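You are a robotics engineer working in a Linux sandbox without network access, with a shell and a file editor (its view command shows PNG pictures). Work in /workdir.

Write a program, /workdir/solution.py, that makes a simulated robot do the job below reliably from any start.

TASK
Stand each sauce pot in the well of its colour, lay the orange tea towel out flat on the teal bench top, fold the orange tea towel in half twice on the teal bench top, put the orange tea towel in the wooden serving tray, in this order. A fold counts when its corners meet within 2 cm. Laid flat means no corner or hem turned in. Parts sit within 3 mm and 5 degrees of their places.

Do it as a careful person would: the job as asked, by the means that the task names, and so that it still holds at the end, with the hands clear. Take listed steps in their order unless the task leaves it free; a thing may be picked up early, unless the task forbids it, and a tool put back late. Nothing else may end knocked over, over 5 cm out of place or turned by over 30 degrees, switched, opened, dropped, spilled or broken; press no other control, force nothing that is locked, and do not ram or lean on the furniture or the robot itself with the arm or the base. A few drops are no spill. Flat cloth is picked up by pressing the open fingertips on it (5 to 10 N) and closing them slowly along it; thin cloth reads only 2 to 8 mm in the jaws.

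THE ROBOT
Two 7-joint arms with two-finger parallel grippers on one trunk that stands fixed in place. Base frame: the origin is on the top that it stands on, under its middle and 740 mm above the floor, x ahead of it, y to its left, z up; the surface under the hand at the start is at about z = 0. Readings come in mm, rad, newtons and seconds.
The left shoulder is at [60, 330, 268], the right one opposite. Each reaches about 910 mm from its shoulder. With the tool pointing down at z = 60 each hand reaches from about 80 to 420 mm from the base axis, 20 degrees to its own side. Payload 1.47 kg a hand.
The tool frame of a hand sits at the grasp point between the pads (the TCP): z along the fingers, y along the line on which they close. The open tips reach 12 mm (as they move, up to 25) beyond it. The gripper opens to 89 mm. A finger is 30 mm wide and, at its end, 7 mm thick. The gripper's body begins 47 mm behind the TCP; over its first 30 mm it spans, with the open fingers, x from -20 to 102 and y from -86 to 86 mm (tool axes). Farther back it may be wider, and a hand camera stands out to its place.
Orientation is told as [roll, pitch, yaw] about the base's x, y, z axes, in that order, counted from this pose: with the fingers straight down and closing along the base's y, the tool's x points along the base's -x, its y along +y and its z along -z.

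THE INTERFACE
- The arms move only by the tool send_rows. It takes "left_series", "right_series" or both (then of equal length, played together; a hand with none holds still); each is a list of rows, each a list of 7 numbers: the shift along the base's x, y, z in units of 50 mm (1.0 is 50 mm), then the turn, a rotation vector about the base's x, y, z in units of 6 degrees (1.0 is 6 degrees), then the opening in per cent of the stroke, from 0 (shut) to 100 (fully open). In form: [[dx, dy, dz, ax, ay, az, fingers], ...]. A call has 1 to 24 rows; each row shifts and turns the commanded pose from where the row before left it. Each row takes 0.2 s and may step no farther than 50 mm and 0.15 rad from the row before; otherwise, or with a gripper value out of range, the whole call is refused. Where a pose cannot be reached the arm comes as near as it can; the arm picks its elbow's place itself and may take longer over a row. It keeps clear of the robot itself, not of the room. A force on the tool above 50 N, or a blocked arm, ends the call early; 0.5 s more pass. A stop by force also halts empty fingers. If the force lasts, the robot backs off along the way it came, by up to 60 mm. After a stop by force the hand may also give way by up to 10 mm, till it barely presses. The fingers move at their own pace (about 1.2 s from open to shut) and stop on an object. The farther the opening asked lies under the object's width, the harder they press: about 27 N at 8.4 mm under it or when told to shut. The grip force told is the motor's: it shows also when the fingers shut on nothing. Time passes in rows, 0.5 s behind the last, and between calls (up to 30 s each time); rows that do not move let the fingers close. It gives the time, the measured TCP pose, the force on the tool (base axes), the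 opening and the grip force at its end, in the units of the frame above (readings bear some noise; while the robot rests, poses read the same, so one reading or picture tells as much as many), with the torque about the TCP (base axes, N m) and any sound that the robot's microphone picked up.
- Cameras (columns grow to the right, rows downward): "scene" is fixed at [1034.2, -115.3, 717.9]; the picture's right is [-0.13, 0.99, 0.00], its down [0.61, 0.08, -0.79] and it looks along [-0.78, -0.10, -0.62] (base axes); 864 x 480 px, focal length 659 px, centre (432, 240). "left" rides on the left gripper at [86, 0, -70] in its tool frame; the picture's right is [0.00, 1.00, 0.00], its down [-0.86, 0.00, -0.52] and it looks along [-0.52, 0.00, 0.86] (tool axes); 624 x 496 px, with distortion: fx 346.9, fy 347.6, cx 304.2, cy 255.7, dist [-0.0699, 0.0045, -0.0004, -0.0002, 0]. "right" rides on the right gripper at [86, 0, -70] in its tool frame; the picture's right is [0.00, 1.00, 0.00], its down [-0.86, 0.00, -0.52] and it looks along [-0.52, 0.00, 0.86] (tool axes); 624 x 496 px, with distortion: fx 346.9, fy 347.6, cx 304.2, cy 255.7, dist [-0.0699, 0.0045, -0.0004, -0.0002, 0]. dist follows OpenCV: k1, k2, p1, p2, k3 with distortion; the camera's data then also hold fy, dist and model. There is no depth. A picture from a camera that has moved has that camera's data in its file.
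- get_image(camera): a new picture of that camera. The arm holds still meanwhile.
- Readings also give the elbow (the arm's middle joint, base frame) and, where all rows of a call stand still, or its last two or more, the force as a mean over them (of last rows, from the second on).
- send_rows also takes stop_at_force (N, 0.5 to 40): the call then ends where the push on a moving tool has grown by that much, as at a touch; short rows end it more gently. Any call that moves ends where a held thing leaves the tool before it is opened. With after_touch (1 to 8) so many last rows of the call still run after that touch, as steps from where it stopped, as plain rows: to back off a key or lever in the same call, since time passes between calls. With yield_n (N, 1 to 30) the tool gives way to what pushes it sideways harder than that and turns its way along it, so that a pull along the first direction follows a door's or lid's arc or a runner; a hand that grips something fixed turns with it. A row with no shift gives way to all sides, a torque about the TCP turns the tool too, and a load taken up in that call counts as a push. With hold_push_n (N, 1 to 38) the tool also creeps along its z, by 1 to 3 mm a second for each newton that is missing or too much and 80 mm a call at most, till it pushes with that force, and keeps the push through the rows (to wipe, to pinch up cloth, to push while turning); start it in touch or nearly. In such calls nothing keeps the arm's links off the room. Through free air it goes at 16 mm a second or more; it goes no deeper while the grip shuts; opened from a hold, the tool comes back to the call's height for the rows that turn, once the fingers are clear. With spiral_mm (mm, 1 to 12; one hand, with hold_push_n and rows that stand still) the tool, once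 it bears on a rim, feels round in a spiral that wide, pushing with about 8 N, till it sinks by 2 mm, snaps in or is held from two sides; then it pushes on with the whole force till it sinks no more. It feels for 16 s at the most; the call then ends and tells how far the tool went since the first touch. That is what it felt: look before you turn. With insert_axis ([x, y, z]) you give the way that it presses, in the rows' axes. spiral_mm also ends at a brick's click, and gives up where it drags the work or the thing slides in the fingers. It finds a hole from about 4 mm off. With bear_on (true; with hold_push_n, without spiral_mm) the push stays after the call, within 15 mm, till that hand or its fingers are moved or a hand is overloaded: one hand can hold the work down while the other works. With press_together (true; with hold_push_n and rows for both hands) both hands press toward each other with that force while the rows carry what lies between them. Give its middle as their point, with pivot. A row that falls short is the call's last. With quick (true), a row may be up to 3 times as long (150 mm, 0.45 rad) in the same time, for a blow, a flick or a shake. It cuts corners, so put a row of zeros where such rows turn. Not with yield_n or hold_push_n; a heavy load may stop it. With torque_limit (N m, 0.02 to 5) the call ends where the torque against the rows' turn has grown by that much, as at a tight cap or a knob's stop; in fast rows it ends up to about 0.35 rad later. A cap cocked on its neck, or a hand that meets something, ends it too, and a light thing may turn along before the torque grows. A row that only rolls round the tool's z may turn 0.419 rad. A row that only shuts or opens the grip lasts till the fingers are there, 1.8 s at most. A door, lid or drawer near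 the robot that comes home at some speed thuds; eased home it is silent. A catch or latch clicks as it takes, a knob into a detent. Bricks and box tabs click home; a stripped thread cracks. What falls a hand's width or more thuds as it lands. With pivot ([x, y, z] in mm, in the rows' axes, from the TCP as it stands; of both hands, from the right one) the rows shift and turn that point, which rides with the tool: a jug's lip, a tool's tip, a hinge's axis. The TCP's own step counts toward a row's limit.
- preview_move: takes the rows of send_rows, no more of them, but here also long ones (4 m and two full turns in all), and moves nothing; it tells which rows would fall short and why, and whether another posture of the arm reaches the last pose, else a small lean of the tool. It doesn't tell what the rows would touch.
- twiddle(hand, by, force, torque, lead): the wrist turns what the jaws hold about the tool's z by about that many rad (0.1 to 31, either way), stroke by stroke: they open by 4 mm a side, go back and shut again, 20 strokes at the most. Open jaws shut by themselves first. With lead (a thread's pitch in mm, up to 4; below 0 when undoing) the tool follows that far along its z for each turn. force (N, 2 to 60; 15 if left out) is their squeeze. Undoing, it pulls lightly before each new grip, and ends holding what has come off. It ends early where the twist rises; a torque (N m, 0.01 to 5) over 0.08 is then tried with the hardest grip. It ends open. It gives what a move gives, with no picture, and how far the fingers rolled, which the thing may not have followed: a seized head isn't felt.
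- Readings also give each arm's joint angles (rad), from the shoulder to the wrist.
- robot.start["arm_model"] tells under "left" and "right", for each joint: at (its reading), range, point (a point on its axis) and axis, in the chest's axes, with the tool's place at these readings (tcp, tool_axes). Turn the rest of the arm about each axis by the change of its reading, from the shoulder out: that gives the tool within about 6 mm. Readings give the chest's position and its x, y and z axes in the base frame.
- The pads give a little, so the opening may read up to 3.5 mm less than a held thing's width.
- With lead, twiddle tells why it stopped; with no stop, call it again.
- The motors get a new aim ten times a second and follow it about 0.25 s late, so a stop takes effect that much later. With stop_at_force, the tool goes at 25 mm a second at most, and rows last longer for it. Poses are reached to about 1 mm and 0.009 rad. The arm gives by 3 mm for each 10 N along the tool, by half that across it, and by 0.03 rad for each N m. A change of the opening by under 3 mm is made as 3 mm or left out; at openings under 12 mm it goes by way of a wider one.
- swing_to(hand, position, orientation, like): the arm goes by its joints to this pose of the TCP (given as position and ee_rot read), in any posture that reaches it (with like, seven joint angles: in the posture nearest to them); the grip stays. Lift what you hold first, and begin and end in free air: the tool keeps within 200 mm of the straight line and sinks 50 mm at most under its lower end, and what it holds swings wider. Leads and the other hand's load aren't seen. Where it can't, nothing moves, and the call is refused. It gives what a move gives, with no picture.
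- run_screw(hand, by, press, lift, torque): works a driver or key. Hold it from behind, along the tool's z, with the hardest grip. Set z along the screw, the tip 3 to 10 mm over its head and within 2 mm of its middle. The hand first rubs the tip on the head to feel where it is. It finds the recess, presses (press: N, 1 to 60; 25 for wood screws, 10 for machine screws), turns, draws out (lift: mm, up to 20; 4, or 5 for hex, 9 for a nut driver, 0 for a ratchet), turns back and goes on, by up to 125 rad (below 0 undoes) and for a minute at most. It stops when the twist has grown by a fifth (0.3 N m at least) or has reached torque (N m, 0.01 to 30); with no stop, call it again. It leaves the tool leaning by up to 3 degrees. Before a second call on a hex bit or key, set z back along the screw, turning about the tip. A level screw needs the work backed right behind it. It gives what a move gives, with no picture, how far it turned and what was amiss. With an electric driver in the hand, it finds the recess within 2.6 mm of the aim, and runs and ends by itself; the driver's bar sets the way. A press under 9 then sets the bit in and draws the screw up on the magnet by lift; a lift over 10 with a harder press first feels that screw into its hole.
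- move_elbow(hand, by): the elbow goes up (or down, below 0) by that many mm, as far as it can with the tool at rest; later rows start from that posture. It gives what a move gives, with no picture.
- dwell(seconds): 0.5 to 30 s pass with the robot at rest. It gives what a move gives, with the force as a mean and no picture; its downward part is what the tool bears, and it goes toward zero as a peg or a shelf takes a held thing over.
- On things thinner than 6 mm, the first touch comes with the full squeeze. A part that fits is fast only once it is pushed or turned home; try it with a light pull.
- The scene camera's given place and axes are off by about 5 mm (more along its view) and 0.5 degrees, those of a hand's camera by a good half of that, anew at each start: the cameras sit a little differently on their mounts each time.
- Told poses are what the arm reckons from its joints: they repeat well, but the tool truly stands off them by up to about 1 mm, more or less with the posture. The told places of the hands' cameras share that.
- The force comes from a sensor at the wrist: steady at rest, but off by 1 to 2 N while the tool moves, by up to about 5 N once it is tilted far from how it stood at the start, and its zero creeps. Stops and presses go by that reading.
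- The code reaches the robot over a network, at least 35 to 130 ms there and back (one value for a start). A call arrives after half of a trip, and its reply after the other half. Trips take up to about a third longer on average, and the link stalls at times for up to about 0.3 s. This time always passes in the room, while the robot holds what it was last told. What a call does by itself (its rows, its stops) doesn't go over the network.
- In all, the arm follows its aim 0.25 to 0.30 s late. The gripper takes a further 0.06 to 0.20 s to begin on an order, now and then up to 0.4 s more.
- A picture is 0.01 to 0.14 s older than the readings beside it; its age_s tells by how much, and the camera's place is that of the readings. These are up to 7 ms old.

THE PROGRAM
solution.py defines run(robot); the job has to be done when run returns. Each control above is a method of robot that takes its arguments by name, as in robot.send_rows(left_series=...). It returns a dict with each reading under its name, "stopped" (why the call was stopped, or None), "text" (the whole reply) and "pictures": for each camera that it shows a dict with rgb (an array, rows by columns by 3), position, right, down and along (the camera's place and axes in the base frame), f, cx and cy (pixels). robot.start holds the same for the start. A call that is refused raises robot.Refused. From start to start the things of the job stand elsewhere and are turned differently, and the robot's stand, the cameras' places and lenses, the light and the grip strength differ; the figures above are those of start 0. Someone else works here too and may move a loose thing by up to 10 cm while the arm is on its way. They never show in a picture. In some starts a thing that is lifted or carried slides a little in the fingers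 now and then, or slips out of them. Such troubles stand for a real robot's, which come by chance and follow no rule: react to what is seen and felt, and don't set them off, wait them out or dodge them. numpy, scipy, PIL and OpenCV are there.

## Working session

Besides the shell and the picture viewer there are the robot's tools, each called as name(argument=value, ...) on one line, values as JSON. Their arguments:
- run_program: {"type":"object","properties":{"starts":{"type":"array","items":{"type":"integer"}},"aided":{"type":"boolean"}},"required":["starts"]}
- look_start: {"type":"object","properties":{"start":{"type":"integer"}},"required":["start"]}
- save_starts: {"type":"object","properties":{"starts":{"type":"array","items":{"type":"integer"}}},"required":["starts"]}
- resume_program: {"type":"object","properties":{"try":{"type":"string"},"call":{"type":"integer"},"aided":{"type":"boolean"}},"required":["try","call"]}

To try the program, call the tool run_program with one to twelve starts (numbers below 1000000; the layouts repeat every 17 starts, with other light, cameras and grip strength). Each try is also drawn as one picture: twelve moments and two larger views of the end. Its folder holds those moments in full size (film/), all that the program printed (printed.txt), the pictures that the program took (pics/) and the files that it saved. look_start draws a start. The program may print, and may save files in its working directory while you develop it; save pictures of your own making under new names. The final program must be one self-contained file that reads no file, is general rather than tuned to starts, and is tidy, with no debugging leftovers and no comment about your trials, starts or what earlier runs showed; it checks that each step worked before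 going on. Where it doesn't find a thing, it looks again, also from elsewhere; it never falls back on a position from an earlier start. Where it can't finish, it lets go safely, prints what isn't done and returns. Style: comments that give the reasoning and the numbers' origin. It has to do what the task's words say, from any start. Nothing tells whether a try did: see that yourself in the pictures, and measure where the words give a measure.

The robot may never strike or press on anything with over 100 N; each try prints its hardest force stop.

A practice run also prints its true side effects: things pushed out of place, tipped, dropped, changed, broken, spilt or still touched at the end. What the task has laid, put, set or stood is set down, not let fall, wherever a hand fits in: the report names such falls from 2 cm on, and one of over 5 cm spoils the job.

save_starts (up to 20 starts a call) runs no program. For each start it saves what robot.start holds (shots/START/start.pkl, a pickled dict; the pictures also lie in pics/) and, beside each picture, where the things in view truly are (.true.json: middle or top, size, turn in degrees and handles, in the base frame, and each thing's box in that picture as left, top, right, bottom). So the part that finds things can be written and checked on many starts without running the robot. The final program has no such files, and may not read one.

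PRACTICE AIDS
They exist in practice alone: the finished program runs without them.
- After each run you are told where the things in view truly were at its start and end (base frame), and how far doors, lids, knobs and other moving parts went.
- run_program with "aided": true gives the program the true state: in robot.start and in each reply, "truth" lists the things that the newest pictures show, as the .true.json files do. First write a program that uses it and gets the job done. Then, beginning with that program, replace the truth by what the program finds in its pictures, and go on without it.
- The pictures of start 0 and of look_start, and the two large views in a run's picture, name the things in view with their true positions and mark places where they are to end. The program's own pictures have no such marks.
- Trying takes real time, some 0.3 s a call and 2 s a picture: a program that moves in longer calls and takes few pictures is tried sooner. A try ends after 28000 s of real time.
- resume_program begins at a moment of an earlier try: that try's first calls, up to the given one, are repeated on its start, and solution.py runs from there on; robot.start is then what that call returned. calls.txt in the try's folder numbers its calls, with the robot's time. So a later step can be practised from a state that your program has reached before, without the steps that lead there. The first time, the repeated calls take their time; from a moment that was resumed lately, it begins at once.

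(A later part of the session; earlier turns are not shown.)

```bash
cd /workdir/dev; sed -n 1,480p p4_towel.py
```

```text
# ------------------------------------------------------------ handling cloth

AHEAD = np.array([1.0, 0.0])
PINCH_GAP = 40.0
# A pinch leaves a lasting kink in an edge that it takes along. So a hem is pinched a
# whole gap inside, and three finger half-widths from its end.
HEM_IN, END_IN = 40.0, 45.0


def dip_of(pose, way):
    """The angle by which the finger that is ahead along `way` stands lower than the other."""
    return pose.lean[1] * (-1 if way @ direction(pose.yaw + 90) > 0 else 1)


def dipped(pose, place, gap, way, dip):
    """The hand turned to that dip, with its lower fingertip at the height of `place`."""
    pose = Pose(place, pose.yaw, (pose.lean[0], dip_of(Pose(place, pose.yaw, (0, dip)), way)))
    return pose.moved((gap / 2 + 7) * abs(np.sin(np.radians(dip))) * UP - tip_length(gap) * pose.axes[:, 2])


class ClothHands(PotJob):
    """Pinching, lifting and laying. The lead hand is the one on the towel's side of
    the bench, the aid is the other. Places are those of the fingertips."""

    def choose_sides(self):
        if not self.heap:
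            self.survey()
        if not self.heap:
            raise GiveUp("the towel was not found")
        self.lead = "right" if self.heap[0][1] < self.tray.middle[1] else "left"
        self.aid = other(self.lead)
        self.side = np.array([0.0, np.sign(self.shoulder[self.lead][1])])
        self.yaw = heading(-self.side)   # both hands close across the towel's length
        self.last_seen, self.heap = np.array(self.heap[0][:2]), []   # no longer a thing to keep off
        self.middle = self.work_area()

    def tips(self, hand):
        pose = self.pose(hand)
        return pose.p + tip_length(self.opening(hand)) * pose.axes[:, 2]

    def tips_allowed(self, hand, place):
        """The robot keeps a hand 190 mm from the other arm's shoulder, and off its own foot."""
        return (dist(place[:2], self.shoulder[other(hand)][:2]) > (200 if place[2] > 130 else 188)
                and dist(place[:2], self.shoulder[hand][:2]) > 135)

    def tips_at(self, hand, place, yaw, gap=0.0, drift=70.0):
        """The pose with the fingertips there that leans least, from or toward the shoulder.
        Two hands on one cloth cannot stop to swivel, so an elbow needs room to `drift`."""
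        if not self.tips_allowed(hand, place):
            return None
        outward = direction(self.bearing(hand, place))
        best, least = None, np.inf
        for lean in sorted(range(-44, 57, 4), key=abs):
            if abs(lean) >= least:
                break
            pose = Pose.leaning(np.zeros(3), yaw, lean * outward)
            pose = pose.to(place - tip_length(gap) * pose.axes[:, 2])
            cost = abs(lean) + max(0.0, REAR_PLANNED + drift - self.rear(hand, pose)) / 2
            if cost < least and self.in_reach(hand, pose):
                best, least = pose, cost
        return best

    def pinch_pose(self, hand, place, yaw, gap=PINCH_GAP):
        """The hand just over the cloth, in reach also 65 mm higher. It may lean a little,
        but only about the line on which it closes, so that both tips press alike."""
        for lean in (0, -7, 7, -14, 14, -21, 21) if self.tips_allowed(hand, at(place, 0)) else ():
            pose = Pose(np.zeros(3), yaw, (lean, 0))
            pose = pose.to(at(place, 10) - tip_length(gap) * pose.axes[:, 2])
            if self.in_reach(hand, pose) and self.in_reach(hand, pose.moved(65 * UP)) and self.clearance(pose, gap) > 3:
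                return pose
        return None

    def either_way(self, hand, place, yaw, gap=PINCH_GAP):
        """The same for a pinch on its own, where a half turn of the hand makes no difference."""
        poses = filter(None, (self.pinch_pose(hand, place, yaw + turn, gap) for turn in (0, 180)))
        return min(poses, key=lambda p: abs(p.lean[0]), default=None)

    def work_area(self):
        """The middle of the best place for the flat towel: inside the bench, clear of
        the tray and the arms' feet, and in easy reach of both hands."""
        def cramp(middle):
            flat = rectangle(middle, 0, np.array([SHORT, LONG]))
            start = middle + 160 * AHEAD
            swept = np.concatenate([np.linspace(p - LONG / 2 * self.side, p + LONG / 2 * self.side, 9)
                                    for p in np.linspace(start, middle - SHORT / 2 * AHEAD, 5)])
            margins = (depth_in(self.bench, flat).min() + 20, self.room_at(at(swept, 5)),
                       self.room_at(at([middle - 255 * self.side], 5)) + 15,   # for the hand that folds
                       depth_in(self.bench, start) + 25, depth_in(self.bench, middle + 260 * self.side) + 20)
            return sum(max(0.0, 55 - m) ** 2 for m in margins) / 40

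        def strain(middle):
            points = [at(middle + x * AHEAD, z) for x, z in ((180, 260), (-130, 5), (-145, 260), (140, 5))]
            goals = [(hand, point + at(s * self.side, 0)) for point in points
                     for hand, s in ((self.aid, -170), (self.lead, 155), (self.lead, 250))]
            goals += [(hand, at(middle + s * self.side + x * AHEAD, z)) for x in (-110, 110) for z in (5, 70)
                      for hand, s in ((self.aid, -160), (self.lead, 160))]
            goals += [(self.lead, at(middle + x * AHEAD, 5)) for x in (-70, 70)]
            poses = [self.tips_at(hand, place, self.yaw) for hand, place in goals]
            return sum(60 if p is None else np.linalg.norm(p.lean) / (4 if p.p[2] < 150 else 8) for p in poses)

        places = [p for p in self.bench_places(15.0) if p[0] > 280 and -30 < p @ self.side < 520
                  and depth_in(self.bench, p) > SHORT / 2]
        costs = np.array([cramp(p) for p in places])
        best, least = None, np.inf
        for k in np.argsort(costs):
            if costs[k] >= least:
                break
            total = costs[k] + strain(places[k])
            best, least = (places[k], total) if total < least else (best, least)
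        if best is None:
            raise GiveUp("no room was found to spread the towel")
        LOG("area", 1, best, least, cramp(best))
        return best

    def tip_poses(self, paths):
        """Poses that take the fingertips through way points, given for each hand as
        (place, yaw); None if one of them is out of reach."""
        here = {h: np.r_[self.tips(h), self.pose(h).yaw] for h in paths}
        poses = {h: [] for h in paths}
        for goals in zip(*paths.values()):
            there = {h: np.r_[p, self.unwound(h, Pose(p, yaw)).yaw] for h, (p, yaw) in zip(paths, goals)}
            # The lean that keeps a pose in reach changes along the way.
            count = int(max(dist(here[h], there[h]) for h in paths) / 70) + 1
            for h in paths:
                poses[h] += [self.tips_at(h, x[:3], x[3], self.gap[h]) for x in np.linspace(here[h], there[h], count + 1)[1:]]
            here = there
        return poses if all(map(all, poses.values())) else None

    def go(self, paths, step=48.0, **options):
        """Moves the fingertips through such way points; tells whether they got there. An
        elbow is not swivelled while the cloth may be taut between the hands."""
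        poses = self.tip_poses(paths)
        if poses is None:
            LOG("   UNREACHABLE", [(h, [p for p, _ in path]) for h, path in paths.items()])
            return False
        for hand in poses:
            if not self.has_cloth(other(hand)):
                self.prepare(hand, poses[hand])
        return not self.move(poses, step, **options) and all(self.off(h, poses[h][-1]) < 15 for h in poses)

    def haul(self, paths, step=48.0):
        """The same with cloth in the hands; tells also whether they still have it."""
        return self.go(paths, step) and all(map(self.has_cloth, paths))

    def shifted(self, hands, *steps):
        """Way points for these hands alike, from (shift along the bench, height) pairs."""
        return {h: [(at(self.tips(h)[:2] + shift, z), self.pose(h).yaw) for shift, z in steps] for h in hands}

    def lift(self, hands, z, step=30.0):
        return self.go({h: [(at(self.tips(h), max(z, self.tips(h)[2])), self.pose(h).yaw)] for h in hands}, step)

    def has_cloth(self, hand):
        return self.gap[hand] == 0 and self.opening(hand) > 1.2   # one layer reads 2.5 mm

    def stand_off(self, hand):
        """Takes an empty hand just out of the towel's space, toward its own side."""
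        outward = self.side if hand == self.lead else -self.side
        place = at((420, self.last_seen[1]) + 370 * outward, 230)
        if (self.tips(hand) - place)[:2] @ outward < -20:
            self.gap[hand] = PINCH_GAP
            goal = self.tips_at(hand, place, self.yaw, PINCH_GAP)
            if goal is None or not self.travel(hand, goal):
                self.park(hand)

    def see_from(self, hand, place, distance, yaw=180.0, z=2.0):
        """The towel's outline from above that place; by default with the picture's long
        side along the towel's length."""
        self.gap[hand] = STROKE
        for turn, lean in itertools.product((0, 20, -20, 45, -45), (0, 12, -12, -24, -36)):
            twist = wrap(yaw + turn - self.bearing(hand, place) - 180)
            pose = self.viewpoint(hand, at(place, z), distance, twist, lean)
            if self.in_reach(hand, pose) and self.clearance(pose, STROKE) > 10 and self.travel(hand, pose):
                return self.outline_now(hand, z)
        self.park(hand)
        return None

    def outline_now(self, hand, z=2.0):
        seen = Outline(self.look(hand), self.bench, self.tray, z)
        LOG("  pic", "#%d" % self.pics, hand, "t", self.now["time"], seen.found and (seen.share, seen.box, seen.spans.min(1), seen.spans.max(1), seen.cuts, seen.free.mean()), TRUE(self, "towel"))
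        return seen if seen.found else None

    def see_towel(self, distance=480.0, z=2.0):
        """The whole towel; it is looked for again if it is not, or only partly, in view."""
        seen = None
        for attempt in range(3):
            self.stand_off(self.aid)
            seen = self.see_from(self.lead, self.last_seen, distance + 30 * attempt, z=z)
            if seen is not None:
                moved, self.last_seen = dist(seen.middle, self.last_seen), seen.middle
                if seen.free.mean() > 0.8 and moved < 70 or moved < 25:
                    return seen
            elif attempt < 2:
                self.survey()
                self.choose_sides()
        if seen is None:
            raise GiveUp("the towel was not found")
        return seen

    def come_down(self, poses, gap, seen=None):
        """Takes the hands to these poses from above. Just before, a look tells whether
        the towel still lies as it was `seen`, since someone may have moved it."""
        self.gap.update(dict.fromkeys(poses, gap))
        if not all(pose and self.travel(h, pose.moved(65 * UP)) for h, pose in poses.items()):
            LOG("   no come_down", [(h, p and p.p) for h, p in poses.items()])
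            return False
        if seen is not None and not seen.still_fits(self.look(list(poses)[-1])):
            LOG("   MOVED")
            return False
        return not self.move(poses, 20.0)

    def rub(self, hands, push, way, *steps):
        """Presses the tips down with that force, which takes a second, and keeps it through
        the steps. Each is (run along `way`, gap, dip, count of rows)."""
        series = {}
        for hand in hands:
            here = self.pose(hand)
            states = [np.array([0.0, self.gap[hand], dip_of(here, way)])] * 6
            for run, gap, dip, count in steps:
                states += list(np.linspace(states[-1], (states[-1][0] + run, gap, dip), count + 1)[1:])
            poses = [dipped(here, at(run * way, 0), gap, way, dip) for run, gap, dip in states]
            series[hand] = [row(a, b, state[1]) for a, b, state in zip(poses, poses[1:], states[1:])]
            self.gap[hand] = states[-1][1]
        return not self.send(series, hold_push_n=push)

    def close_on(self, hands, way=AHEAD, steps=((0.0, 0.0, 0.0, 4),), push=7.0):
        """Presses the open tips on the cloth and closes them slowly along it. Tells whether
        each hand then has cloth; if not, all let go."""
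        self.rub(hands, push, way, *steps)
        LOG("  pinch", [(h, self.tips(h), self.pose(h).yaw, self.opening(h)) for h in hands], self.now["time"])
        # Rows count from the arm's aim, which under a push lies up to 0.7 mm a newton too deep.
        self.move({h: self.pose(h).moved(0.8 * push * UP) for h in hands})
        caught = all(map(self.has_cloth, hands))
        if not caught:
            self.release(hands)
        return caught

    def pinch(self, poses, seen=None):
        return self.come_down(poses, PINCH_GAP, seen) and self.close_on(poses)

    def release(self, hands, slide=(0.0, 0.0), gap=44.0):
        """Opens the fingers, strokes the pinched ridge out along `slide`, and lifts."""
        if any(self.gap[h] == 0 for h in hands):
            self.grip(dict.fromkeys(hands, gap))
        if np.any(slide):
            any(self.go(self.shifted(hands, (part * slide, 7)), 16.0) for part in (1.0, 0.5))
        if not self.lift(hands, 85.0, 40.0):
            self.move({h: self.pose(h).moved(-50 * self.pose(h).axes[:, 2]) for h in hands}, 40.0)

    def drop_all(self):
        """Lowers whatever cloth the hands hold, if they can in the work area, and lets go."""
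        held = [h for h in HANDS if self.gap[h] == 0]
        if not held:
            return
        if any(self.has_cloth(h) and self.tips(h)[2] > 45 for h in held):
            shift = at(self.middle - np.mean([self.tips(h)[:2] for h in held], axis=0), 0)
            self.go({h: [(self.tips(h) + shift, self.pose(h).yaw)] for h in held})
        low = [h for h in held if self.has_cloth(h) and self.tips(h)[2] > 20]
        if low and self.room_at(np.array([at(self.tips(h), 18) for h in low])) > 25:
            self.go(self.shifted(low, (0.0, 18)), 30.0)
        self.release(held, gap=60.0)


# ------------------------------------------------------ laying the towel flat

def flaws(seen):
    """What the towel lacks to lie flat, in mm: of its length, its width and each corner.
    Flat cloth measures up to 11 mm under its size, and its corners up to 7 mm rounded;
    the least that a hem or a corner turns in is about 15 mm."""
    return np.r_[(LONG, SHORT) - seen.spans.min(axis=1) - 12, seen.cuts - 9].clip(0)


class Flatten(ClothHands):
    """Lifted near both ends of a long hem, the towel hangs flat and can be laid flat. In
    a heap these corners are not to be seen, so gravity finds them: the end that trails
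    last is a corner, the end that trails last from a corner is the opposite one, and when
    the towel is laid from these two the other two stick out."""

    def __init__(self, robot):
        super().__init__(robot)
        self.chance = np.random.default_rng(0)   # so that a repeated try differs a little
        self.trailed = False   # the towel lies as it was trailed, its best end toward the aid
        self.lays = []         # the directions in which it has been laid from a hem since then
        self.tidied = []       # the flaws worked on since it was last laid
        self.shares = []       # and how much of it lay open before each

    def tip_pose(self, hand, tip, gap=PINCH_GAP):
        """The hand over a tip, closing as nearly across it as may be; else None."""
        yaw = heading(tip.spot - tip.place)
        if hand == self.aid:
            yaw = self.yaw + np.clip(wrap(yaw + 180 - self.yaw), -50, 50)
        return next(filter(None, (self.either_way(hand, tip.spot, yaw + turn, gap)
                                  for turn in (0, 25, -25, 50, -50, 75, -75))), None)

    def best_end(self, seen, likely):
        """Of the ends that the lead hand can pinch, the way to the one that sticks out most.
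        One that shows a corner's stripes counts for more, as does one toward `likely`."""
        def merit(way):
            tip = seen.tip(way)
            if self.tip_pose(self.lead, tip) is None:
                return -np.inf
            corner = any(dist(hem.marks[0], tip.place) < 18 for hem in seen.hems)
            return (dist(tip.place, seen.middle) + 90 * corner + 30 * tip.plain + 60 * way @ likely
                    + self.chance.uniform(0, 25))

        return max(direction(np.arange(0.0, 360.0, 20.0)), key=merit)

    def take_end(self, hand, seen, way):
        """Pinches the towel across the end that lies farthest along `way`. The height of a
        heap is not known, so the hand looks again from close by, and feels for the cloth.
        If it catches nothing, it tries wider."""
        tip = seen.tip(way)
        low = self.tip_pose(hand, tip)
        self.gap[hand] = PINCH_GAP
        hovers = [low.moved(-height * low.axes[:, 2]) for height in (130, 100, 65)] if low else []
        seen = any(self.in_reach(hand, pose) and self.travel(hand, pose) for pose in hovers) and self.outline_now(hand)
        if not seen:
            return False
        LOG("  end", hand, tip, seen.tip(way, tip.place))
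        tip = seen.tip(way, tip.place)
        for gap in (PINCH_GAP, 72.0) if tip.plain or hand == self.lead else ():
            low, self.gap[hand] = self.tip_pose(hand, tip, gap), gap
            if low is None or not self.travel(hand, low.moved(65 * UP)):
                break
            self.move({hand: low.moved(30 * UP)}, 25.0)
            self.move({hand: low}, 6.0, stop_at_force=6.0)
            if self.close_on([hand], steps=[(0.0, 0.0, 0.0, int(gap / 10))]):
                return True
        return False

    def trail(self):
        """The lead hand lifts the towel clear, over the aid's end of the work area, and
        lays most of it out toward its own side."""
        hand, middle = self.lead, self.middle
        start, turned = middle - 240 * self.side, self.yaw - 60 * self.side[1]
        self.last_seen = start
        self.stand_off(self.aid)
        self.last_seen = middle + 60 * self.side
        via = (self.tips(hand)[:2] + start) / 2
        via[0] = max(via[0], middle[0])
        return (self.lift([hand], 60.0) and self.has_cloth(hand)
                and self.haul({hand: [(at(via, 400), turned), (at(start, 480), turned)]})
                and self.haul({hand: [(at(middle + 195 * self.side, 165), self.yaw)]}, 35.0))

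    def spread(self, way, reach, beyond):
        """Lifts the towel with both hands, draws it taut between them and drags it along `way`:
        1 is away from the robot, -1 toward it. The cloth hangs 220 mm, and its lower hem lands
        tucked under unless it is then dragged on for some 50 mm. The hands stop 42 mm up and
        about `reach` past the middle, with room to go `beyond`. Tells whether both still have it."""
        middle, forward = self.middle, way * AHEAD
        span = dist(*(self.tips(h)[:2] for h in HANDS))
        offset = {self.aid: -np.clip(span / 2, 155, 178)}
        offset[self.lead] = offset[self.aid] + np.clip(span - 20, 215, 330)

        def both(points):
            return {h: [(p + at(offset[h] * self.side, 0), self.yaw) for p in points] for h in HANDS}

        if not (self.lift(HANDS, 50.0, 25.0) and self.haul(both([at(middle, 300)]), 35.0)):
            return False
        # Opposite corners lie 488 mm apart, and each is held some 25 mm in.
        self.go({self.lead: [(at(middle + (offset[self.aid] + 448) * self.side, 300), self.yaw)]}, 10.0, stop_at_force=3.0)
        offset[self.lead] = offset[self.aid] + (self.tips(self.lead) - self.tips(self.aid))[:2] @ self.side - 4
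        LOG("  span", offset[self.lead] - offset[self.aid], way, [self.opening(h) for h in HANDS], self.now["time"])
        self.go(self.shifted([self.lead], (-35 * self.side, 300)))   # slack for the swivels
        self.last_seen, self.tidied, self.shares = middle, [], []
        for late, short in sorted(itertools.product(range(-30, 91, 15), range(0, 91, 15)), key=lambda o: abs(o[0]) + 1.1 * o[1]):
            end = middle + (reach + late) * forward
            path = [at(end - (270 - short) * forward, z) for z in (275, 240)] + [at(end, 42)]
            last = at(end + beyond * forward, 5)
            poses = depth_in(self.bench, last) > 32 and self.tip_poses(both(path + [last]))
            if poses:
                for hand in HANDS:
                    self.prepare(hand, poses[hand])
                if self.reaches(self.tip_poses(both(path))):
                    LOG("  lay", late, short)
                    return self.haul(both(path[:1]), 35.0) and self.haul(both(path[1:]), 28.0)
        return False

    def drag(self, hands, way, run, gap):
        """Drags the cloth under the leading fingertips, which press with 4 N, as far of that
        run as the hands can go; meanwhile they open to that gap."""
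        def possible(run):
            ends = {h: self.pose(h).moved(at(run * way, 0)) for h in hands}
            return all(self.tips_allowed(h, p.p) and self.in_reach(h, p) and self.clearance(p, gap) > 5
                       and depth_in(self.bench, self.tips(h)[:2] + (run + gap / 2) * way) > 12 for h, p in ends.items())

        run = next(filter(possible, np.arange(run, 0.0, -5.0)), 0.0)
        LOG("  drag", run)
        self.rub(hands, 4.0, way, (0.3 * run, gap, 7.0, 4), (0.7 * run, gap, 7.0, int(run / 12) + 1))
        self.release(hands)

    def lay_by_hem(self, way, turn_over=False):
        """Lays the towel with the held hem leading. The strip between the fingers and the
        hem hangs in front, so the hands land going backward, which draws it out. They open
        with the front finger on the cloth, which undoes the pinch, and drag on till all is
        taut again. Dragged the other way, the towel lands on its other face, and the strip
        is stroked out."""
        way = -way if turn_over else way
        self.lays.append(way)
        forward = way * AHEAD
        if not (self.spread(way, 80, 30) if turn_over else self.spread(way, 40, 45)):
            return
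        lands = {h: self.pinch_pose(h, self.tips(h)[:2] + 45 * forward, self.yaw) for h in HANDS}
        if turn_over or not all(lands.values()):
            self.go(self.shifted(HANDS, (0.0, 7)), 14.0)
            self.release(HANDS, 45 * forward)
        elif not self.move({h: dipped(lands[h], at(self.tips(h)[:2] - 28 * forward, 8), 0.0, forward, 7.0) for h in HANDS}, 14.0):
            self.drag(HANDS, forward, 80.0, 50.0)

    @staticmethod
    def hem_spots(seen, hem):
        """Where to pinch near both ends of a long hem, or None. If its far corner does not show,
        the cloth may taper there, as where it is folded from corner to corner. A finger that
        lands beyond that fold sweeps both layers up, so the far pinch keeps 10 mm inside."""
        def point(along, inward):
            return hem.marks[-1] + (along - STRIPE_PITCH * (len(hem.marks) - 1), inward) @ hem.last

        def margin(u, v):
            return min(10.0, seen.depth(point(u, v - 20)) + 8, *(seen.depth(point(u + s, v + 27)) for s in (-15, 15)))

        near = hem.marks[0] + (END_IN, HEM_IN) @ hem.first
        for mate in seen.hems:
            way = mate.marks[0] - hem.marks[0]
            if (300 < np.linalg.norm(way) < LONG + 15 and min(unit(way) @ hem.first[0], -unit(way) @ mate.first[0]) > 0.8
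                    and hem.first[1] @ mate.first[1] > 0.4 and len(hem.marks) + len(mate.marks) >= 7):
                return [near, mate.marks[0] + (END_IN, HEM_IN) @ mate.first]
        # The two hands need 220 mm between them.
        far = max(itertools.product(np.arange(LONG - END_IN - 8, 262, -12), (HEM_IN, 34, 28)), key=lambda p: margin(*p))
        return [near, point(*far)] if len(hem.marks) >= 5 and margin(*far) > -6 else None

    def hands_at(self, spots, gap=PINCH_GAP):
        """Both hands over two spots, closing square to the line between them."""
        spots = sorted(spots, key=lambda p: -p @ self.side)
        return {h: self.pinch_pose(h, p, heading(spots[1] - spots[0]), gap) for h, p in zip((self.lead, self.aid), spots)}

    def long_hem(self, seen):
        """The hands' poses at the long hem that shows most of itself, and the direction of its
        lay. Of two flaps that overlap that is the upper one, which lifts off freely. The
        hem that trailed in the last lay is the one that lies best."""
        options = []
        for hem in seen.hems:
            spots = self.hem_spots(seen, hem)
            poses = spots and abs(unit(spots[1] - spots[0])[1]) > 0.35 and self.hands_at(spots)
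            way = -int(np.sign(hem.first[1] @ AHEAD))
            LOG("  hem", hem.marks[0], len(hem.marks), hem.score, spots, way, poses and all(poses.values()))
            if poses and all(poses.values()):
                options.append((len(hem.marks) + dist(*spots) / 20 - 8 * (self.lays[-1:] == [way]), poses, way))
        return max(options, key=lambda o: o[0])[1:] if options else None

    def by_opposite_corners(self):
        """Takes the trailing end too and lays the towel from both. Where that end lies too near
        to be the opposite corner, the towel is put down; it is then a better one to start from."""
        seen = self.see_from(self.aid, self.middle - 100 * self.side, 380.0, self.yaw - 45 * self.side[1])
        length = dist(seen.tip(-self.side).place, self.tips(self.lead)[:2]) if seen else 0.0
        LOG("  length", length)
        if length < 300 or not self.take_end(self.aid, seen, -self.side):
            end = max((self.middle + s * self.side for s in range(140, 330, 20)),
                      key=lambda p: min(depth_in(self.bench, p), 70) + p @ self.side / 10)
            self.trailed = self.go({self.lead: [(at(end, 18), self.yaw)]}, 35.0)
        elif self.spread(-1, 70, 30) and self.haul(self.shifted(HANDS, (-25 * AHEAD, 8)), 20.0):
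            self.release(HANDS)

    def start_afresh(self, seen, likely=np.zeros(2)):
        self.lays = []
        if self.take_end(self.lead, seen, self.best_end(seen, likely)) and self.trail():
            self.by_opposite_corners()

    def drag_out(self, seen, a, b, lacking):
        """Drags the towel by the side of its frame from a anticlockwise to b. That draws out
        a pleat, and unrolls what is tucked under at the far side, which stays behind on the bench."""
        outward, long_side = -left_of(unit(b - a)), dist(a, b) > (LONG + SHORT) / 2
        lines = [(a + b) / 2 + s * unit(b - a) for s in ((-120, 120) if long_side else (0,))]
        spots = [seen.points[seen.nearest(p)] - 22 * outward for p in lines]
        hand = self.lead if outward @ self.side > 0 else self.aid
        poses = self.hands_at(spots, 12.0) if long_side else {hand: self.either_way(hand, spots[0], heading(outward) + 90, 12.0)}
        runs = [run for run in np.arange(min(lacking + 50, 100), 19.0, -10.0)
                if self.room_at(at(np.linspace(a, b, 9) + run * outward, 5)) > 5]
        LOG("TIDY drag", long_side, outward, lacking, runs[:1], self.now["time"])
        if not (runs and all(poses.values()) and min(depth_in(self.bench, p + 45 * outward) for p in spots) > 0
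```

```bash
cd /workdir/dev; sed -n 481,966p p4_towel.py
```

```text
                and self.come_down(poses, 12.0, seen)):
            return False
        self.drag(poses, outward, runs[0], 12.0)
        return True

    def stroke_corner(self, seen, k):
        """Strokes a corner that is turned over on top back out, and presses its kink flat."""
        before, corner, after = seen.frame[[k - 1, k, (k + 1) % 4]]
        outward = unit(unit(corner - before) + unit(corner - after))
        edge = seen.points[seen.nearest(corner)]
        reach = seen.cuts[k] + 18
        hand = self.lead if (corner - seen.middle) @ self.side > 0 else self.aid
        pose = self.either_way(hand, edge - reach * outward, heading(outward) + 90, 12.0)
        LOG("TIDY corner", hand, edge, seen.cuts[k], self.now["time"])
        if not self.come_down({hand: pose}, 12.0, seen):
            return False
        self.go(self.shifted([hand], (0.0, seen.z + 4), (reach * outward, seen.z + 4)), 9.0)
        self.rub([hand], 5.0, outward, (6.0, 12.0, 0.0, 2))
        self.release([hand])
        return True

    def tidy(self, seen):
        """Works on a small flaw of a towel that lies open; tells whether there was one to try.
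        Each remedy is tried once after a lay, a drag across the towel twice."""
        lacking = flaws(seen)
        self.shares.append(seen.share)
        stalled = len(self.shares) > 2 and seen.share < min(0.9, self.shares[-3] + 0.04)
        if seen.share < 0.72 or lacking[1] > 70 or lacking[2:].max() > 45 or stalled:
            return False
        sides = [(seen.frame[k], seen.frame[(k + 1) % 4]) for k in range(4)]
        remedies = []
        for flaw, pair in ((1, (0, 2)), (0, (1, 3))):
            # First by a true hem; of two, by the one that led the lay and has the pleat behind it.
            pair = sorted(pair, key=lambda k: (seen.hem_share(*sides[k], STRIPE_IN[1 - flaw]) < 0.5,
                                               -sum(self.lays[-1:]) * (sides[k][0] + sides[k][1])[0]))
            remedies += [(self.drag_out, *sides[k], lacking[flaw]) for k in pair * (1 + flaw) if lacking[flaw]]
        for k in np.nonzero(lacking[2:])[0]:
            remedies += [(self.stroke_corner, k), (self.drag_out, *sides[2 if k < 2 else 0], lacking[2 + k])]
        tried = list(self.tidied)
        for remedy, *details in remedies:
            # A side or a corner is known again by the direction in which it lies.
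            place = np.mean(details[:2], axis=0) if remedy == self.drag_out else seen.frame[details[0]]
            name = int(np.round(heading((place - seen.box[0]) / (SHORT, LONG)) / 45)) % 8
            if name in tried:
                tried.remove(name)
                continue
            self.tidied.append(name)
            if remedy(seen, *details):
                return True
        return False

    def flatten(self, seen):
        """One step toward a flat towel. Where lays from a hem lead nowhere, it starts afresh."""
        trailed, self.trailed = self.trailed, False
        if self.tidy(seen):
            return
        hem = len(self.lays) < (6 if seen.share > 0.8 else 3) and self.long_hem(seen)
        LOG("FLATTEN", "hem" if hem else "trailed" if trailed else "heap", self.now["time"])
        if hem:
            # A corner that stroking did not mend is turned under; on the other face it is on top.
            lacking = flaws(seen)
            if self.pinch(hem[0], seen):
                self.lay_by_hem(hem[1], turn_over=lacking[:2].max() < 8 and lacking[2:].any())
            else:
                self.lays.append(hem[1])
        else:
            self.start_afresh(seen, -self.side * trailed)


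# ------------------------------------------------- folding and putting it away

# For taking an end of the strip. Its two layers hold a finger so far off the bench, by the
# roll at which both fingers share a push; the outer one comes down so far beside them.
EDGE_PUSH, EDGE_GAP, TWO_LAYERS, BESIDE = 18.0, 54.0, 1.5, 5.0

OVERSHOOT = -5.0

# The folded towel's lowest hems lie so far from the outside of its crease. They are slid so far
# over the bench's front edge and taken there; the crease then hangs so far under the fingertips.
OVERHANG, HANG = 30.0, 182.0
SLIDE_GAP = 76.0
MAX_LEAN = 48

# The fingertips' run from the tray's middle, and their height over its floor, that lay it there.
LANDING = ((-103, HANG + 50), (-103, HANG + 2), (-80, HANG - 12), (-10, 108), (46, 50), (76, 20))


def edge_dip(gap, drop):
    """The roll that keeps one fingertip so much lower than the other, up to 10 degrees."""
    return min(10.0, np.degrees(np.arcsin(min(1.0, drop / (gap + 7)))))


def is_folded(seen, times, hidden=0.0):
    """Whether the outline is that of the towel folded so many times; so much of its length may
    be `hidden`. Where two corners miss each other by 20 mm, a side grows by half of that,
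    or an end by all of it."""
    if times == 0:
        return not flaws(seen).any()
    size = np.array([LONG / times, SHORT / 2])
    return (np.all(seen.spans.max(axis=1) < size + (14, 12)) and np.all(seen.spans.min(axis=1) > size - (28 + hidden, 28))
            and seen.cuts.max() < 22)


# A step starts from the towel folded so often, seen from that distance with its rim at that height.
Step = namedtuple("Step", "do folds distance z aim")


class TowelJob(Flatten):
    """Folds the flat towel and puts it in the tray."""

    def fold_lengthwise(self, seen):
        """Pinched at both ends of its middle line and lifted, the two halves hang side by
        side, and they stay so when the towel is laid down with a drag."""
        middle, _, size = seen.box
        along, poses = seen.axis(self.side), {}
        for hand, sign in ((self.aid, -1), (self.lead, 1)):
            rim = seen.points[(seen.points - middle) @ along * sign > size[0] / 2 - 60]
            across = (rim - middle) @ left_of(along)
            spot = middle + sign * (size[0] / 2 - 18) * along + (across.min() + across.max()) / 2 * left_of(along)
            poses[hand] = self.pinch_pose(hand, spot, heading(-along))
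        if not self.pinch(poses, seen):
            return False
        # The cloth hangs 125 mm. It is turned square to the bench on the way up.
        half = dist(*(self.tips(h)[:2] for h in HANDS)) / 2 * self.side
        crease = self.last_seen = self.middle - 67 * AHEAD

        def both(*steps):
            return {h: [(at(crease + back * AHEAD + sign * half, z), self.yaw) for back, z in steps]
                    for h, sign in ((self.aid, -1), (self.lead, 1))}

        if not (self.lift(HANDS, 165.0, 25.0) and self.haul(both((170, 165)), 25.0)
                and self.haul(both((150, 125), (0, 7)), 16.0)):
            return False
        self.release(HANDS, -45 * AHEAD, 32.0)
        self.last_seen = self.middle
        return True

    def edge_pose(self, hand, edge, inward, turn, drop=TWO_LAYERS, gap=EDGE_GAP):
        """The hand astride the middle of an end, its outer finger beside the cloth and
        lower than the inner one by the cloth's thickness."""
        spot = edge + (gap / 2 - BESIDE) * inward
        pose = self.pinch_pose(hand, spot, heading(inward) + turn, gap)
        return pose and dipped(pose, at(spot, 8 + drop), gap, -inward, edge_dip(gap, drop))

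    def pinch_edge(self, hand, inward, drop=TWO_LAYERS):
        """The hand slides as it closes, so that the inner finger pins both layers while the
        outer one sweeps them up. The lower layer slips away unless both fingers press hard,
        and they share the push only within half a millimetre of roll. So the hand closes in
        steps, and each time the torque tells how to roll for a little more on the inner one."""
        here, gap, wide = self.pose(hand), self.gap[hand], self.gap[hand]
        self.send({hand: [row(here, here, gap)] * 2})
        free = self.wrench(hand)

        def stance():
            return dipped(here, at((wide - gap) / 2 * inward, 0), gap, -inward, edge_dip(gap, drop))

        last = stance()
        stopped = self.send({hand: [row(last, last, gap)] * 7}, hold_push_n=EDGE_PUSH)
        trace = []
        for attempt in range(20):
            force, torque = self.wrench(hand) - free
            moment = 1000 * torque[:2] @ left_of(inward) + tip_length(gap) * force[:2] @ inward
            excess = np.clip(moment / max(force[2], 3.0) / (gap / 2 + 3.5), -1.3, 1.3) + 0.15
            trace.append('%.0f/%.2f:%.2f(%.0f)' % (self.opening(hand), drop, excess, force[2]))
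            if stopped or gap < 16:
                break
            drop = max(0.0, drop - 0.35 * excess)
            gap -= 5.0 * (gap < wide or abs(excess) < 0.4 or attempt > 6)
            self.gap[hand], rows, last = gap, [row(last, stance(), gap)], stance()
            stopped = self.send({hand: rows + [row(last, last, gap)] * 3}, hold_push_n=EDGE_PUSH)
        LOG("  balance", " ".join(trace))
        return self.close_on([hand], -inward, [(-gap / 2, 0.0, edge_dip(gap, drop), 3)], push=EDGE_PUSH)

    def fold_across(self, seen):
        """Takes the lead's end of the strip over to the other end, on a flat arc. The held part
        stands up in the fingers; they let go of it, and the rear one strokes it out."""
        way = seen.axis(-self.side)
        edge, far, held = seen.end(-way), seen.end(way), EDGE_GAP - BESIDE
        start, end = edge + held * way, far - (held + 5 - OVERSHOOT) * way
        radius = dist(start, end) / 2
        arc = [at(start + radius * (1 - x) * way, 10 + 0.75 * radius * z) for x, z in direction(np.arange(20.0, 181.0, 20.0))]
        plans = []
        for hand, turn in itertools.product(HANDS, (90, -90)):
            take = self.edge_pose(hand, edge, way, turn)
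            poses = [take and self.tips_at(hand, p, take.yaw, drift=10.0) for p in arc + [at(far + (20 + OVERSHOOT) * way, 10)]]
            if all(p and self.clearance(p, 44.0) > 8 for p in poses):
                cost = np.mean([np.linalg.norm(p.lean) + abs(self.twist(hand, p)) / 20 for p in poses]) + np.linalg.norm(take.lean)
                plans.append((cost, hand, take, poses[:-1]))
        LOG("FOLD", [(p[0], p[1], p[2].yaw) for p in plans], edge, far, self.now["time"])
        if not plans:
            return False
        _, hand, take, poses = min(plans, key=lambda p: p[0])
        self.stand_off(other(hand))
        if not (self.come_down({hand: take}, EDGE_GAP, seen) and self.pinch_edge(hand, way)) or self.move({hand: poses}, 25.0):
            return False
        DEBUG_LOOK(self, hand)
        self.last_seen, self.open_end, self.length = far - LONG / 4 * way, way, LONG / 2
        here, gap = self.pose(hand), 44.0
        place, self.gap[hand] = self.tips(hand)[:2] + gap / 2 * way, gap
        for run, step in ((-2.0, 4.0), (held + 4, 10.0)):
            self.move({hand: dipped(here, at(place + run * way, 9.0), gap, way, -12.0)}, step)
        self.rub([hand], 6.0, way)
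        self.release([hand])
        DEBUG_LOOK(self, hand)
        self.pat(far, way)
        return True

    def packet(self, seen):
        """The folded towel's middle and the heading of its open end, as one vector."""
        out = self.open_end = seen.axis(self.open_end)
        if depth_in(self.bench, seen.end(out)) > 15:   # else its hems may be out of sight
            self.length = dist(seen.end(out), seen.end(-out))
        return np.r_[seen.end(-out) + self.length / 2 * out, heading(out)]

    def pat(self, hems, out, floor=0.0, gaps=(STROKE,)):
        """A grip leaves the upper hems curled up by as much as 20 mm. The open fingers stroke
        both corners out and press them down, which lasts."""
        for hand, turn, lean in itertools.product(sorted(HANDS, key=lambda h: dist(hems, self.shoulder[h][:2])), (0, 180), (0, 10, -10, 20, -20)):
            pose = Pose(np.zeros(3), heading(out) + turn, (lean, 0))
            strokes = [[pose.to(at(hems - back * out, floor + z + abs(lean) / 4) - tip_length(gap) * pose.axes[:, 2])
                        for back, z in ((65, 70), (65, 14), (20, 11))] for gap in gaps]
            if all(self.tips_allowed(hand, p.p) and self.in_reach(hand, p) and self.room_in_tray(p, STROKE) > 3 for p in strokes[-1]):
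                self.park(other(hand))
                for gap, poses in zip(gaps, strokes):
                    self.gap[hand] = gap
                    if self.travel(hand, poses[0]):
                        self.move({hand: poses[1]}, 20.0)
                        self.move({hand: poses[2]}, 9.0)
                        self.rub([hand], 7.0, out)
                        self.release([hand])
                    LOG("  pat", hand, turn, lean)
                    DEBUG_LOOK(self, hand)
                return

    def room_in_tray(self, pose, gap):
        """The hand's clearance, where its fingers may reach into the tray."""
        points = pose.p + hand_points(gap) @ pose.axes.T
        return self.room_at(points[(depth_in(self.tray.box, points) < 10) | (points[:, 2] > WALL_Z + 4)])

    def landings(self, hand, turn):
        """The ways in which this hand can lay the hanging towel in the tray, each with a cost.
        A hand that leans along the hems lets the towel hang askew, so that counts threefold."""
        for end, flip in itertools.product((0, 180), (0, 180)):
            way = direction(self.tray.yaw + end)
            poses = [self.tips_at(hand, at(self.tray.middle + run * way, FLOOR_Z + z), heading(way) + turn + flip, drift=10.0)
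                     for run, z in LANDING]
            if not all(poses):
                continue
            cost = np.mean([3 * abs(p.lean[0]) + abs(p.lean[1]) + abs(self.twist(hand, p)) / 30 for p in poses])
            for dip in range(40, -21, -10):   # leaning back over the towel bends its hems least
                last = dipped(poses[-1], at(self.tray.middle + LANDING[-1][0] * way, FLOOR_Z + LANDING[-1][1] - 4), 0.0, way, dip)
                if self.in_reach(hand, last) and self.room_in_tray(last, 8.0) > 5:
                    yield cost + flip - dip / 4, way, poses[:-1] + [last]
                    break

    def slide_track(self, start, goal):
        """Places of the folded towel from start to goal, 10 mm or 4 degrees apart, that keep it
        off the tray and on the bench; else None. It goes over the edge square and last of all."""
        def margins(place):
            frame = rectangle(place[:2], place[2], np.array([LONG, SHORT]) / 2)
            rim = np.concatenate(np.linspace(frame, np.roll(frame, 1, axis=0), 6))
            return self.room_at(at(rim, 5)), depth_in(self.bench, rim).min()

        near = goal - (OVERHANG + 15, 0, 0)
        vias = [[np.r_[(start + near)[:2] / 2 + bulge * AHEAD, part * start[2]], near]
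                for bulge in (0, 35, -35, 70) for part in (0.5, 1.0, 0.0)]
        need = np.minimum((10, -OVERHANG - 15), np.array(margins(start)) - 2)
        for via in [[]] if np.all(np.abs(goal - start) < (90, 30, 15)) else vias:
            track = [start]
            for place in via + [goal]:
                count = int(max(dist(place[:2], track[-1][:2]) / 10, abs(place[2] - track[-1][2]) / 4)) + 1
                track += list(np.linspace(track[-1], place, count + 1)[1:])
            if all(np.all(margins(place) > need) for place in track):
                return track
        return None

    def scoop_pose(self, hand, edge, turn, out, z, gap=STROKE, upper=0.0):
        """The hand leaning back over the bench's front edge as far as the arm reaches, since a
        flat pad lifts hems where a steep one crumples them. The tip of its lower pad is `out` mm
        beyond the point `edge` and at the height z, or higher to keep the other at `upper`."""
        for lean in range(MAX_LEAN, 21, -2):
            cos, sin = direction(lean)
            place = at(edge + (out - gap / 2 * cos) * AHEAD, max(z, upper - gap * sin) - 7 * sin)
            pose = dipped(Pose(np.zeros(3), turn), place, gap, AHEAD, lean)
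            if self.in_reach(hand, pose, 634.0):
                return pose if self.clearance(pose, gap) > 8 else None
        return None

    def scoop(self, hand, edge, turn):
        """Way points that take the lower finger down past the overhanging hems, which droop by
        15 mm, well under them and up. The upper finger just clears the towel meanwhile."""
        stations = ((OVERHANG + 16, 40, 0), (OVERHANG + 16, -42, 24), (9, -42, 12), (9, -8, 0), (5, 5, 0))
        return [self.scoop_pose(hand, edge, turn, out, z, upper=upper) for out, z, upper in stations]

    def plan_carry(self, start):
        """The easiest way into the tray: the hand, the point on the bench's front edge where it
        takes the towel, its turn there, and the towel's track to that point."""
        plans = []
        for hand, turn in itertools.product(HANDS, (90, -90)):
            landing = min((cost for cost, _, _ in self.landings(hand, turn)), default=None)
            for y in start[1] + np.arange(-600.0, 601.0, 20.0) if landing is not None else ():
                edge = np.array([self.front, y])
                way = self.scoop(hand, edge, turn)
                if all(way) and depth_in(self.bench, edge - 100 * AHEAD) > 85:
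                    lacking = max(0.0, 44 - abs(way[2].lean[1]))
                    plans.append((landing + lacking ** 2 / 2 + abs(y - start[1]) / 10 + abs(self.twist(hand, way[2])) / 30, hand, edge, turn))
        for cost, hand, edge, turn in sorted(plans, key=lambda p: p[0]):
            track = self.slide_track(start, np.r_[edge + (OVERHANG - self.length / 2) * AHEAD, 0.0])
            if track:
                LOG("CARRY", start, cost, hand, edge, turn, [p.lean[1] for p in self.scoop(hand, edge, turn)], len(track), self.now["time"])
                return hand, edge, turn, track
        return None

    def slide(self, seen, track):
        """Two fingertips that press with 6 N take all four layers along the track. The hand
        that gets farthest does it."""
        plans = []
        for hand, turn, lean in itertools.product(HANDS, (90, -90), (0, -10, 10, -20, 20)):
            poses = []
            for x, y, angle in track:
                pose = Pose(np.zeros(3), angle + turn, (lean, 0))
                pose = pose.to(at((x, y) + 10 * direction(angle), 16) - tip_length(SLIDE_GAP) * pose.axes[:, 2])
                if not (self.tips_allowed(hand, pose.p) and self.clearance(pose, SLIDE_GAP) > 8
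                        and all(self.in_reach(hand, pose.moved(z * UP)) for z in (-10, 65))):
                    break
                poses.append(pose)
            if len(poses) > 1:
                ease = len(poses) - abs(lean) / 10 - max(abs(self.twist(hand, p)) for p in poses) / 100
                plans.append((ease, hand, poses))
        if not plans:
            return False
        _, hand, poses = max(plans, key=lambda p: p[0])
        LOG("  slide", hand, poses[0].yaw, poses[0].lean, len(poses), len(track))
        self.park(other(hand))
        self.gap[hand] = SLIDE_GAP
        if self.travel(hand, poses[0].moved(65 * UP)):
            self.prepare(hand, poses)
        if self.come_down({hand: poses[0]}, SLIDE_GAP, seen) and self.rub([hand], 6.0, AHEAD):
            self.send({hand: [row(a, b, SLIDE_GAP) for a, b in zip(poses, poses[1:])]}, hold_push_n=6.0)
            self.last_seen, self.open_end = track[len(poses) - 1][:2], direction(track[len(poses) - 1][2])
        self.release([hand])
        return True

    def take_hems(self, hand, edge, turn, seen):
        """Takes all four overhanging hems by their faces, which shifts no layer, and draws them
        in over the bench. Four layers read 4 to 5 mm. But so may two that are doubled over, so
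        a look must also show that nothing is left hanging over the edge."""
        way, self.gap[hand] = self.scoop(hand, edge, turn), STROKE
        gaps = np.linspace(STROKE, 0.0, 12)
        poses = [self.scoop_pose(hand, edge, turn, 5, 5, gap) for gap in gaps]
        if not (all(poses) and self.travel(hand, way[0]) and seen.still_fits(self.look(hand))):
            return False

        def work_jaws(order):   # the lower finger stays where it is
            self.gap[hand] = gaps[order][-1]
            self.send({hand: [row(a, b, gap) for a, b, gap in zip(poses[order], poses[order][1:], gaps[order][1:])]})

        self.move({hand: way[1]}, 20.0)
        if not self.move({hand: way[2]}, 6.0, stop_at_force=12.0):
            DEBUG_LOOK(self, hand)
            self.move({hand: way[3:]}, 8.0)
            DEBUG_LOOK(self, hand)
            work_jaws(slice(None))
            LOG("  hems", self.opening(hand))
            DEBUG_LOOK(self, hand)
            if self.opening(hand) > 3.0:
                self.move({hand: poses[-1].moved(at(-45 * AHEAD, 60))}, 20.0)
                view = self.look(hand)
                beyond = Grid(edge + (4, -50), edge + (14, 50), 2.0).xy
                LOG("  left", "#%d" % self.pics, view.sample(view.mask["orange"], at(beyond, -4.0)).mean(), self.opening(hand), TRUE(self, "towel"))
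                if view.sample(view.mask["orange"], at(beyond, -4.0)).mean() < 0.2:
                    return True
                self.move({hand: poses[-1]}, 20.0)
            work_jaws(slice(None, None, -1))
        self.move({hand: way[1::-1]}, 12.0)
        return False

    def lay_in_tray(self, hand, turn):
        """Peels the towel off the bench, sets its crease down at one end of the tray and its hems
        at the other. Tells whether it got there."""
        edge, yaw = self.tips(hand)[:2], self.pose(hand).yaw
        if not self.haul({hand: [(at(edge - back * AHEAD, z), yaw) for back, z in ((35, 130), (70, HANG + 45))]}, 25.0):
            return False
        DEBUG_LOOK(self)
        _, way, poses = min(self.landings(hand, turn), key=lambda landing: landing[0])
        LOG("  landing", way, [(p.p, self.twist(hand, p), p.lean) for p in poses[::5]], yaw)
        self.load[hand] = np.array(list(itertools.product((-70, 0, 70), (0,), (60, 130, HANG + 20))), float)
        over = self.travel(hand, poses[0], 25.0) and self.has_cloth(hand)
        self.load[hand] = np.zeros((0, 3))
        DEBUG_LOOK(self)
        if over:
            self.prepare(hand, poses[1:])
        if not over or self.move({hand: poses[1:]}, 14.0):
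            return False
        DEBUG_LOOK(self, hand)
        # The upper finger opens, and the lower one is drawn out from under the hems.
        across, along = poses[-1].axes[:, 1:].T
        opened, self.gap[hand] = poses[-1].moved(-np.sign(across[:2] @ way) * 12 * across), 24.0
        self.move({hand: opened}, 3.0)
        self.move({hand: opened.moved(-35 * along)}, 8.0)
        self.release([hand])
        DEBUG_LOOK(self, hand)
        return True

    def put_in_tray(self, seen):
        """Folded, the towel cannot be pinched up: only its upper layers would come. So it is slid
        till its hems hang over the bench's edge, and taken there."""
        self.stand_pots()   # they are looked at once more, and show where the tray is now
        self.heap, self.front = [], self.bench[:, 0].max() - 5
        for _ in range(7):
            plan = self.plan_carry(self.packet(seen))
            if plan is None:
                return False
            hand, edge, turn, track = plan
            if np.any(np.abs(track[-1] - track[0]) > (3.5, 1, 5)):
                if not self.slide(seen, track):
                    return False
            elif self.take_hems(hand, edge, turn, seen):
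                return self.lay_in_tray(hand, turn)
            self.park(other(hand))
            seen = self.see_from(hand, self.last_seen, 300.0, turn, 8.0) or self.see_towel(330.0, 8.0)
            self.front = seen.bench_edge(self.front)
            LOG("  front", self.front)
            if not is_folded(seen, 2, OVERHANG + 10):
                return False
        return False

    def see_tray(self):
        """The towel's outline in the tray, or None if it is not there."""
        hand = self.nearer_hand(self.tray.middle)
        view = self.look_at(hand, at(self.tray.middle, FLOOR_Z), 340.0)
        seen = view and Outline(view, self.tray.box, None, FLOOR_Z + 8)
        LOG("  pic", "#%d" % self.pics, hand, "t", self.now["time"], seen and seen.found and (seen.share, seen.box, seen.spans.min(1), seen.spans.max(1), seen.cuts, depth_in(self.tray.box, seen.points).min()), TRUE(self, "towel"))
        return seen if seen and seen.found and seen.share > 0.04 else None

    def take_from_tray(self, seen):
        """Lifts a towel that did not land well back onto the bench."""
        spot = min(seen.cells, key=lambda p: dist(p, self.tray.middle))
        for hand in (self.lead, self.aid):
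            low = self.tips_at(hand, at(spot, FLOOR_Z + 6), self.bearing(hand, spot) + 180, PINCH_GAP)
            self.gap[hand] = PINCH_GAP
            self.park(other(hand))
            if low and self.travel(hand, low.moved(90 * UP)):
                self.move({hand: low}, 6.0, stop_at_force=6.0)
                if self.close_on([hand]):
                    self.last_seen = self.middle - 80 * self.side
                    self.lift([hand], 420.0)
                    goal = self.tips_at(hand, at(self.last_seen, 420), self.bearing(hand, self.last_seen) + 180)
                    if goal and self.travel(hand, goal):
                        self.go(self.shifted([hand], (0.0, 60)), 30.0)
                        self.go(self.shifted([hand], (0.0, 20)), 10.0, stop_at_force=6.0)
                        self.release([hand], gap=60.0)
                return

    def do_towel(self):
        """Each round does a step and then looks whether the towel is as that step should leave
        it, or else as it was before. If it is neither, or a step cannot be done from where
        the towel lies, the work begins again with laying it flat."""
        self.choose_sides()
        steps = [Step(self.flatten, None, 480.0, 2.0, "laid flat"), Step(self.fold_lengthwise, 0, 480.0, 2.0, "folded"),
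                 Step(self.fold_across, 1, 460.0, 5.0, "folded twice"), Step(self.put_in_tray, 2, 330.0, 8.0, "in the tray")]
        stage, done, history = 0, True, []
        for _ in range(120):
            if stage + done == len(steps):
                seen = self.see_tray()
                DEBUG_CORNERS(self, 4, [4])
                if seen and is_folded(seen, 2):
                    LOG("END", self.now["time"], TRUE(self, "towel"))
                    return
                if seen:
                    self.take_from_tray(seen)
                stage, done = 0, True
            seen = self.see_towel(*steps[stage + done][2:4])
            stage = next((n for n in (stage + done, stage) if n and is_folded(seen, steps[n].folds)), 0)
            LOG("STATE", stage, self.now["time"], seen.face() if stage else "")
            history.append(stage)
            DEBUG_CORNERS(self, stage, history)
            if stage and history[-4:] == [stage] * 4:
                stage = 0
                self.start_afresh(seen)
            else:
                done = steps[stage].do(seen)
            done = done or stage == 0
            self.drop_all()
            DEBUG_LIMIT(self)
        raise GiveUp("the towel is not " + steps[stage].aim)
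```

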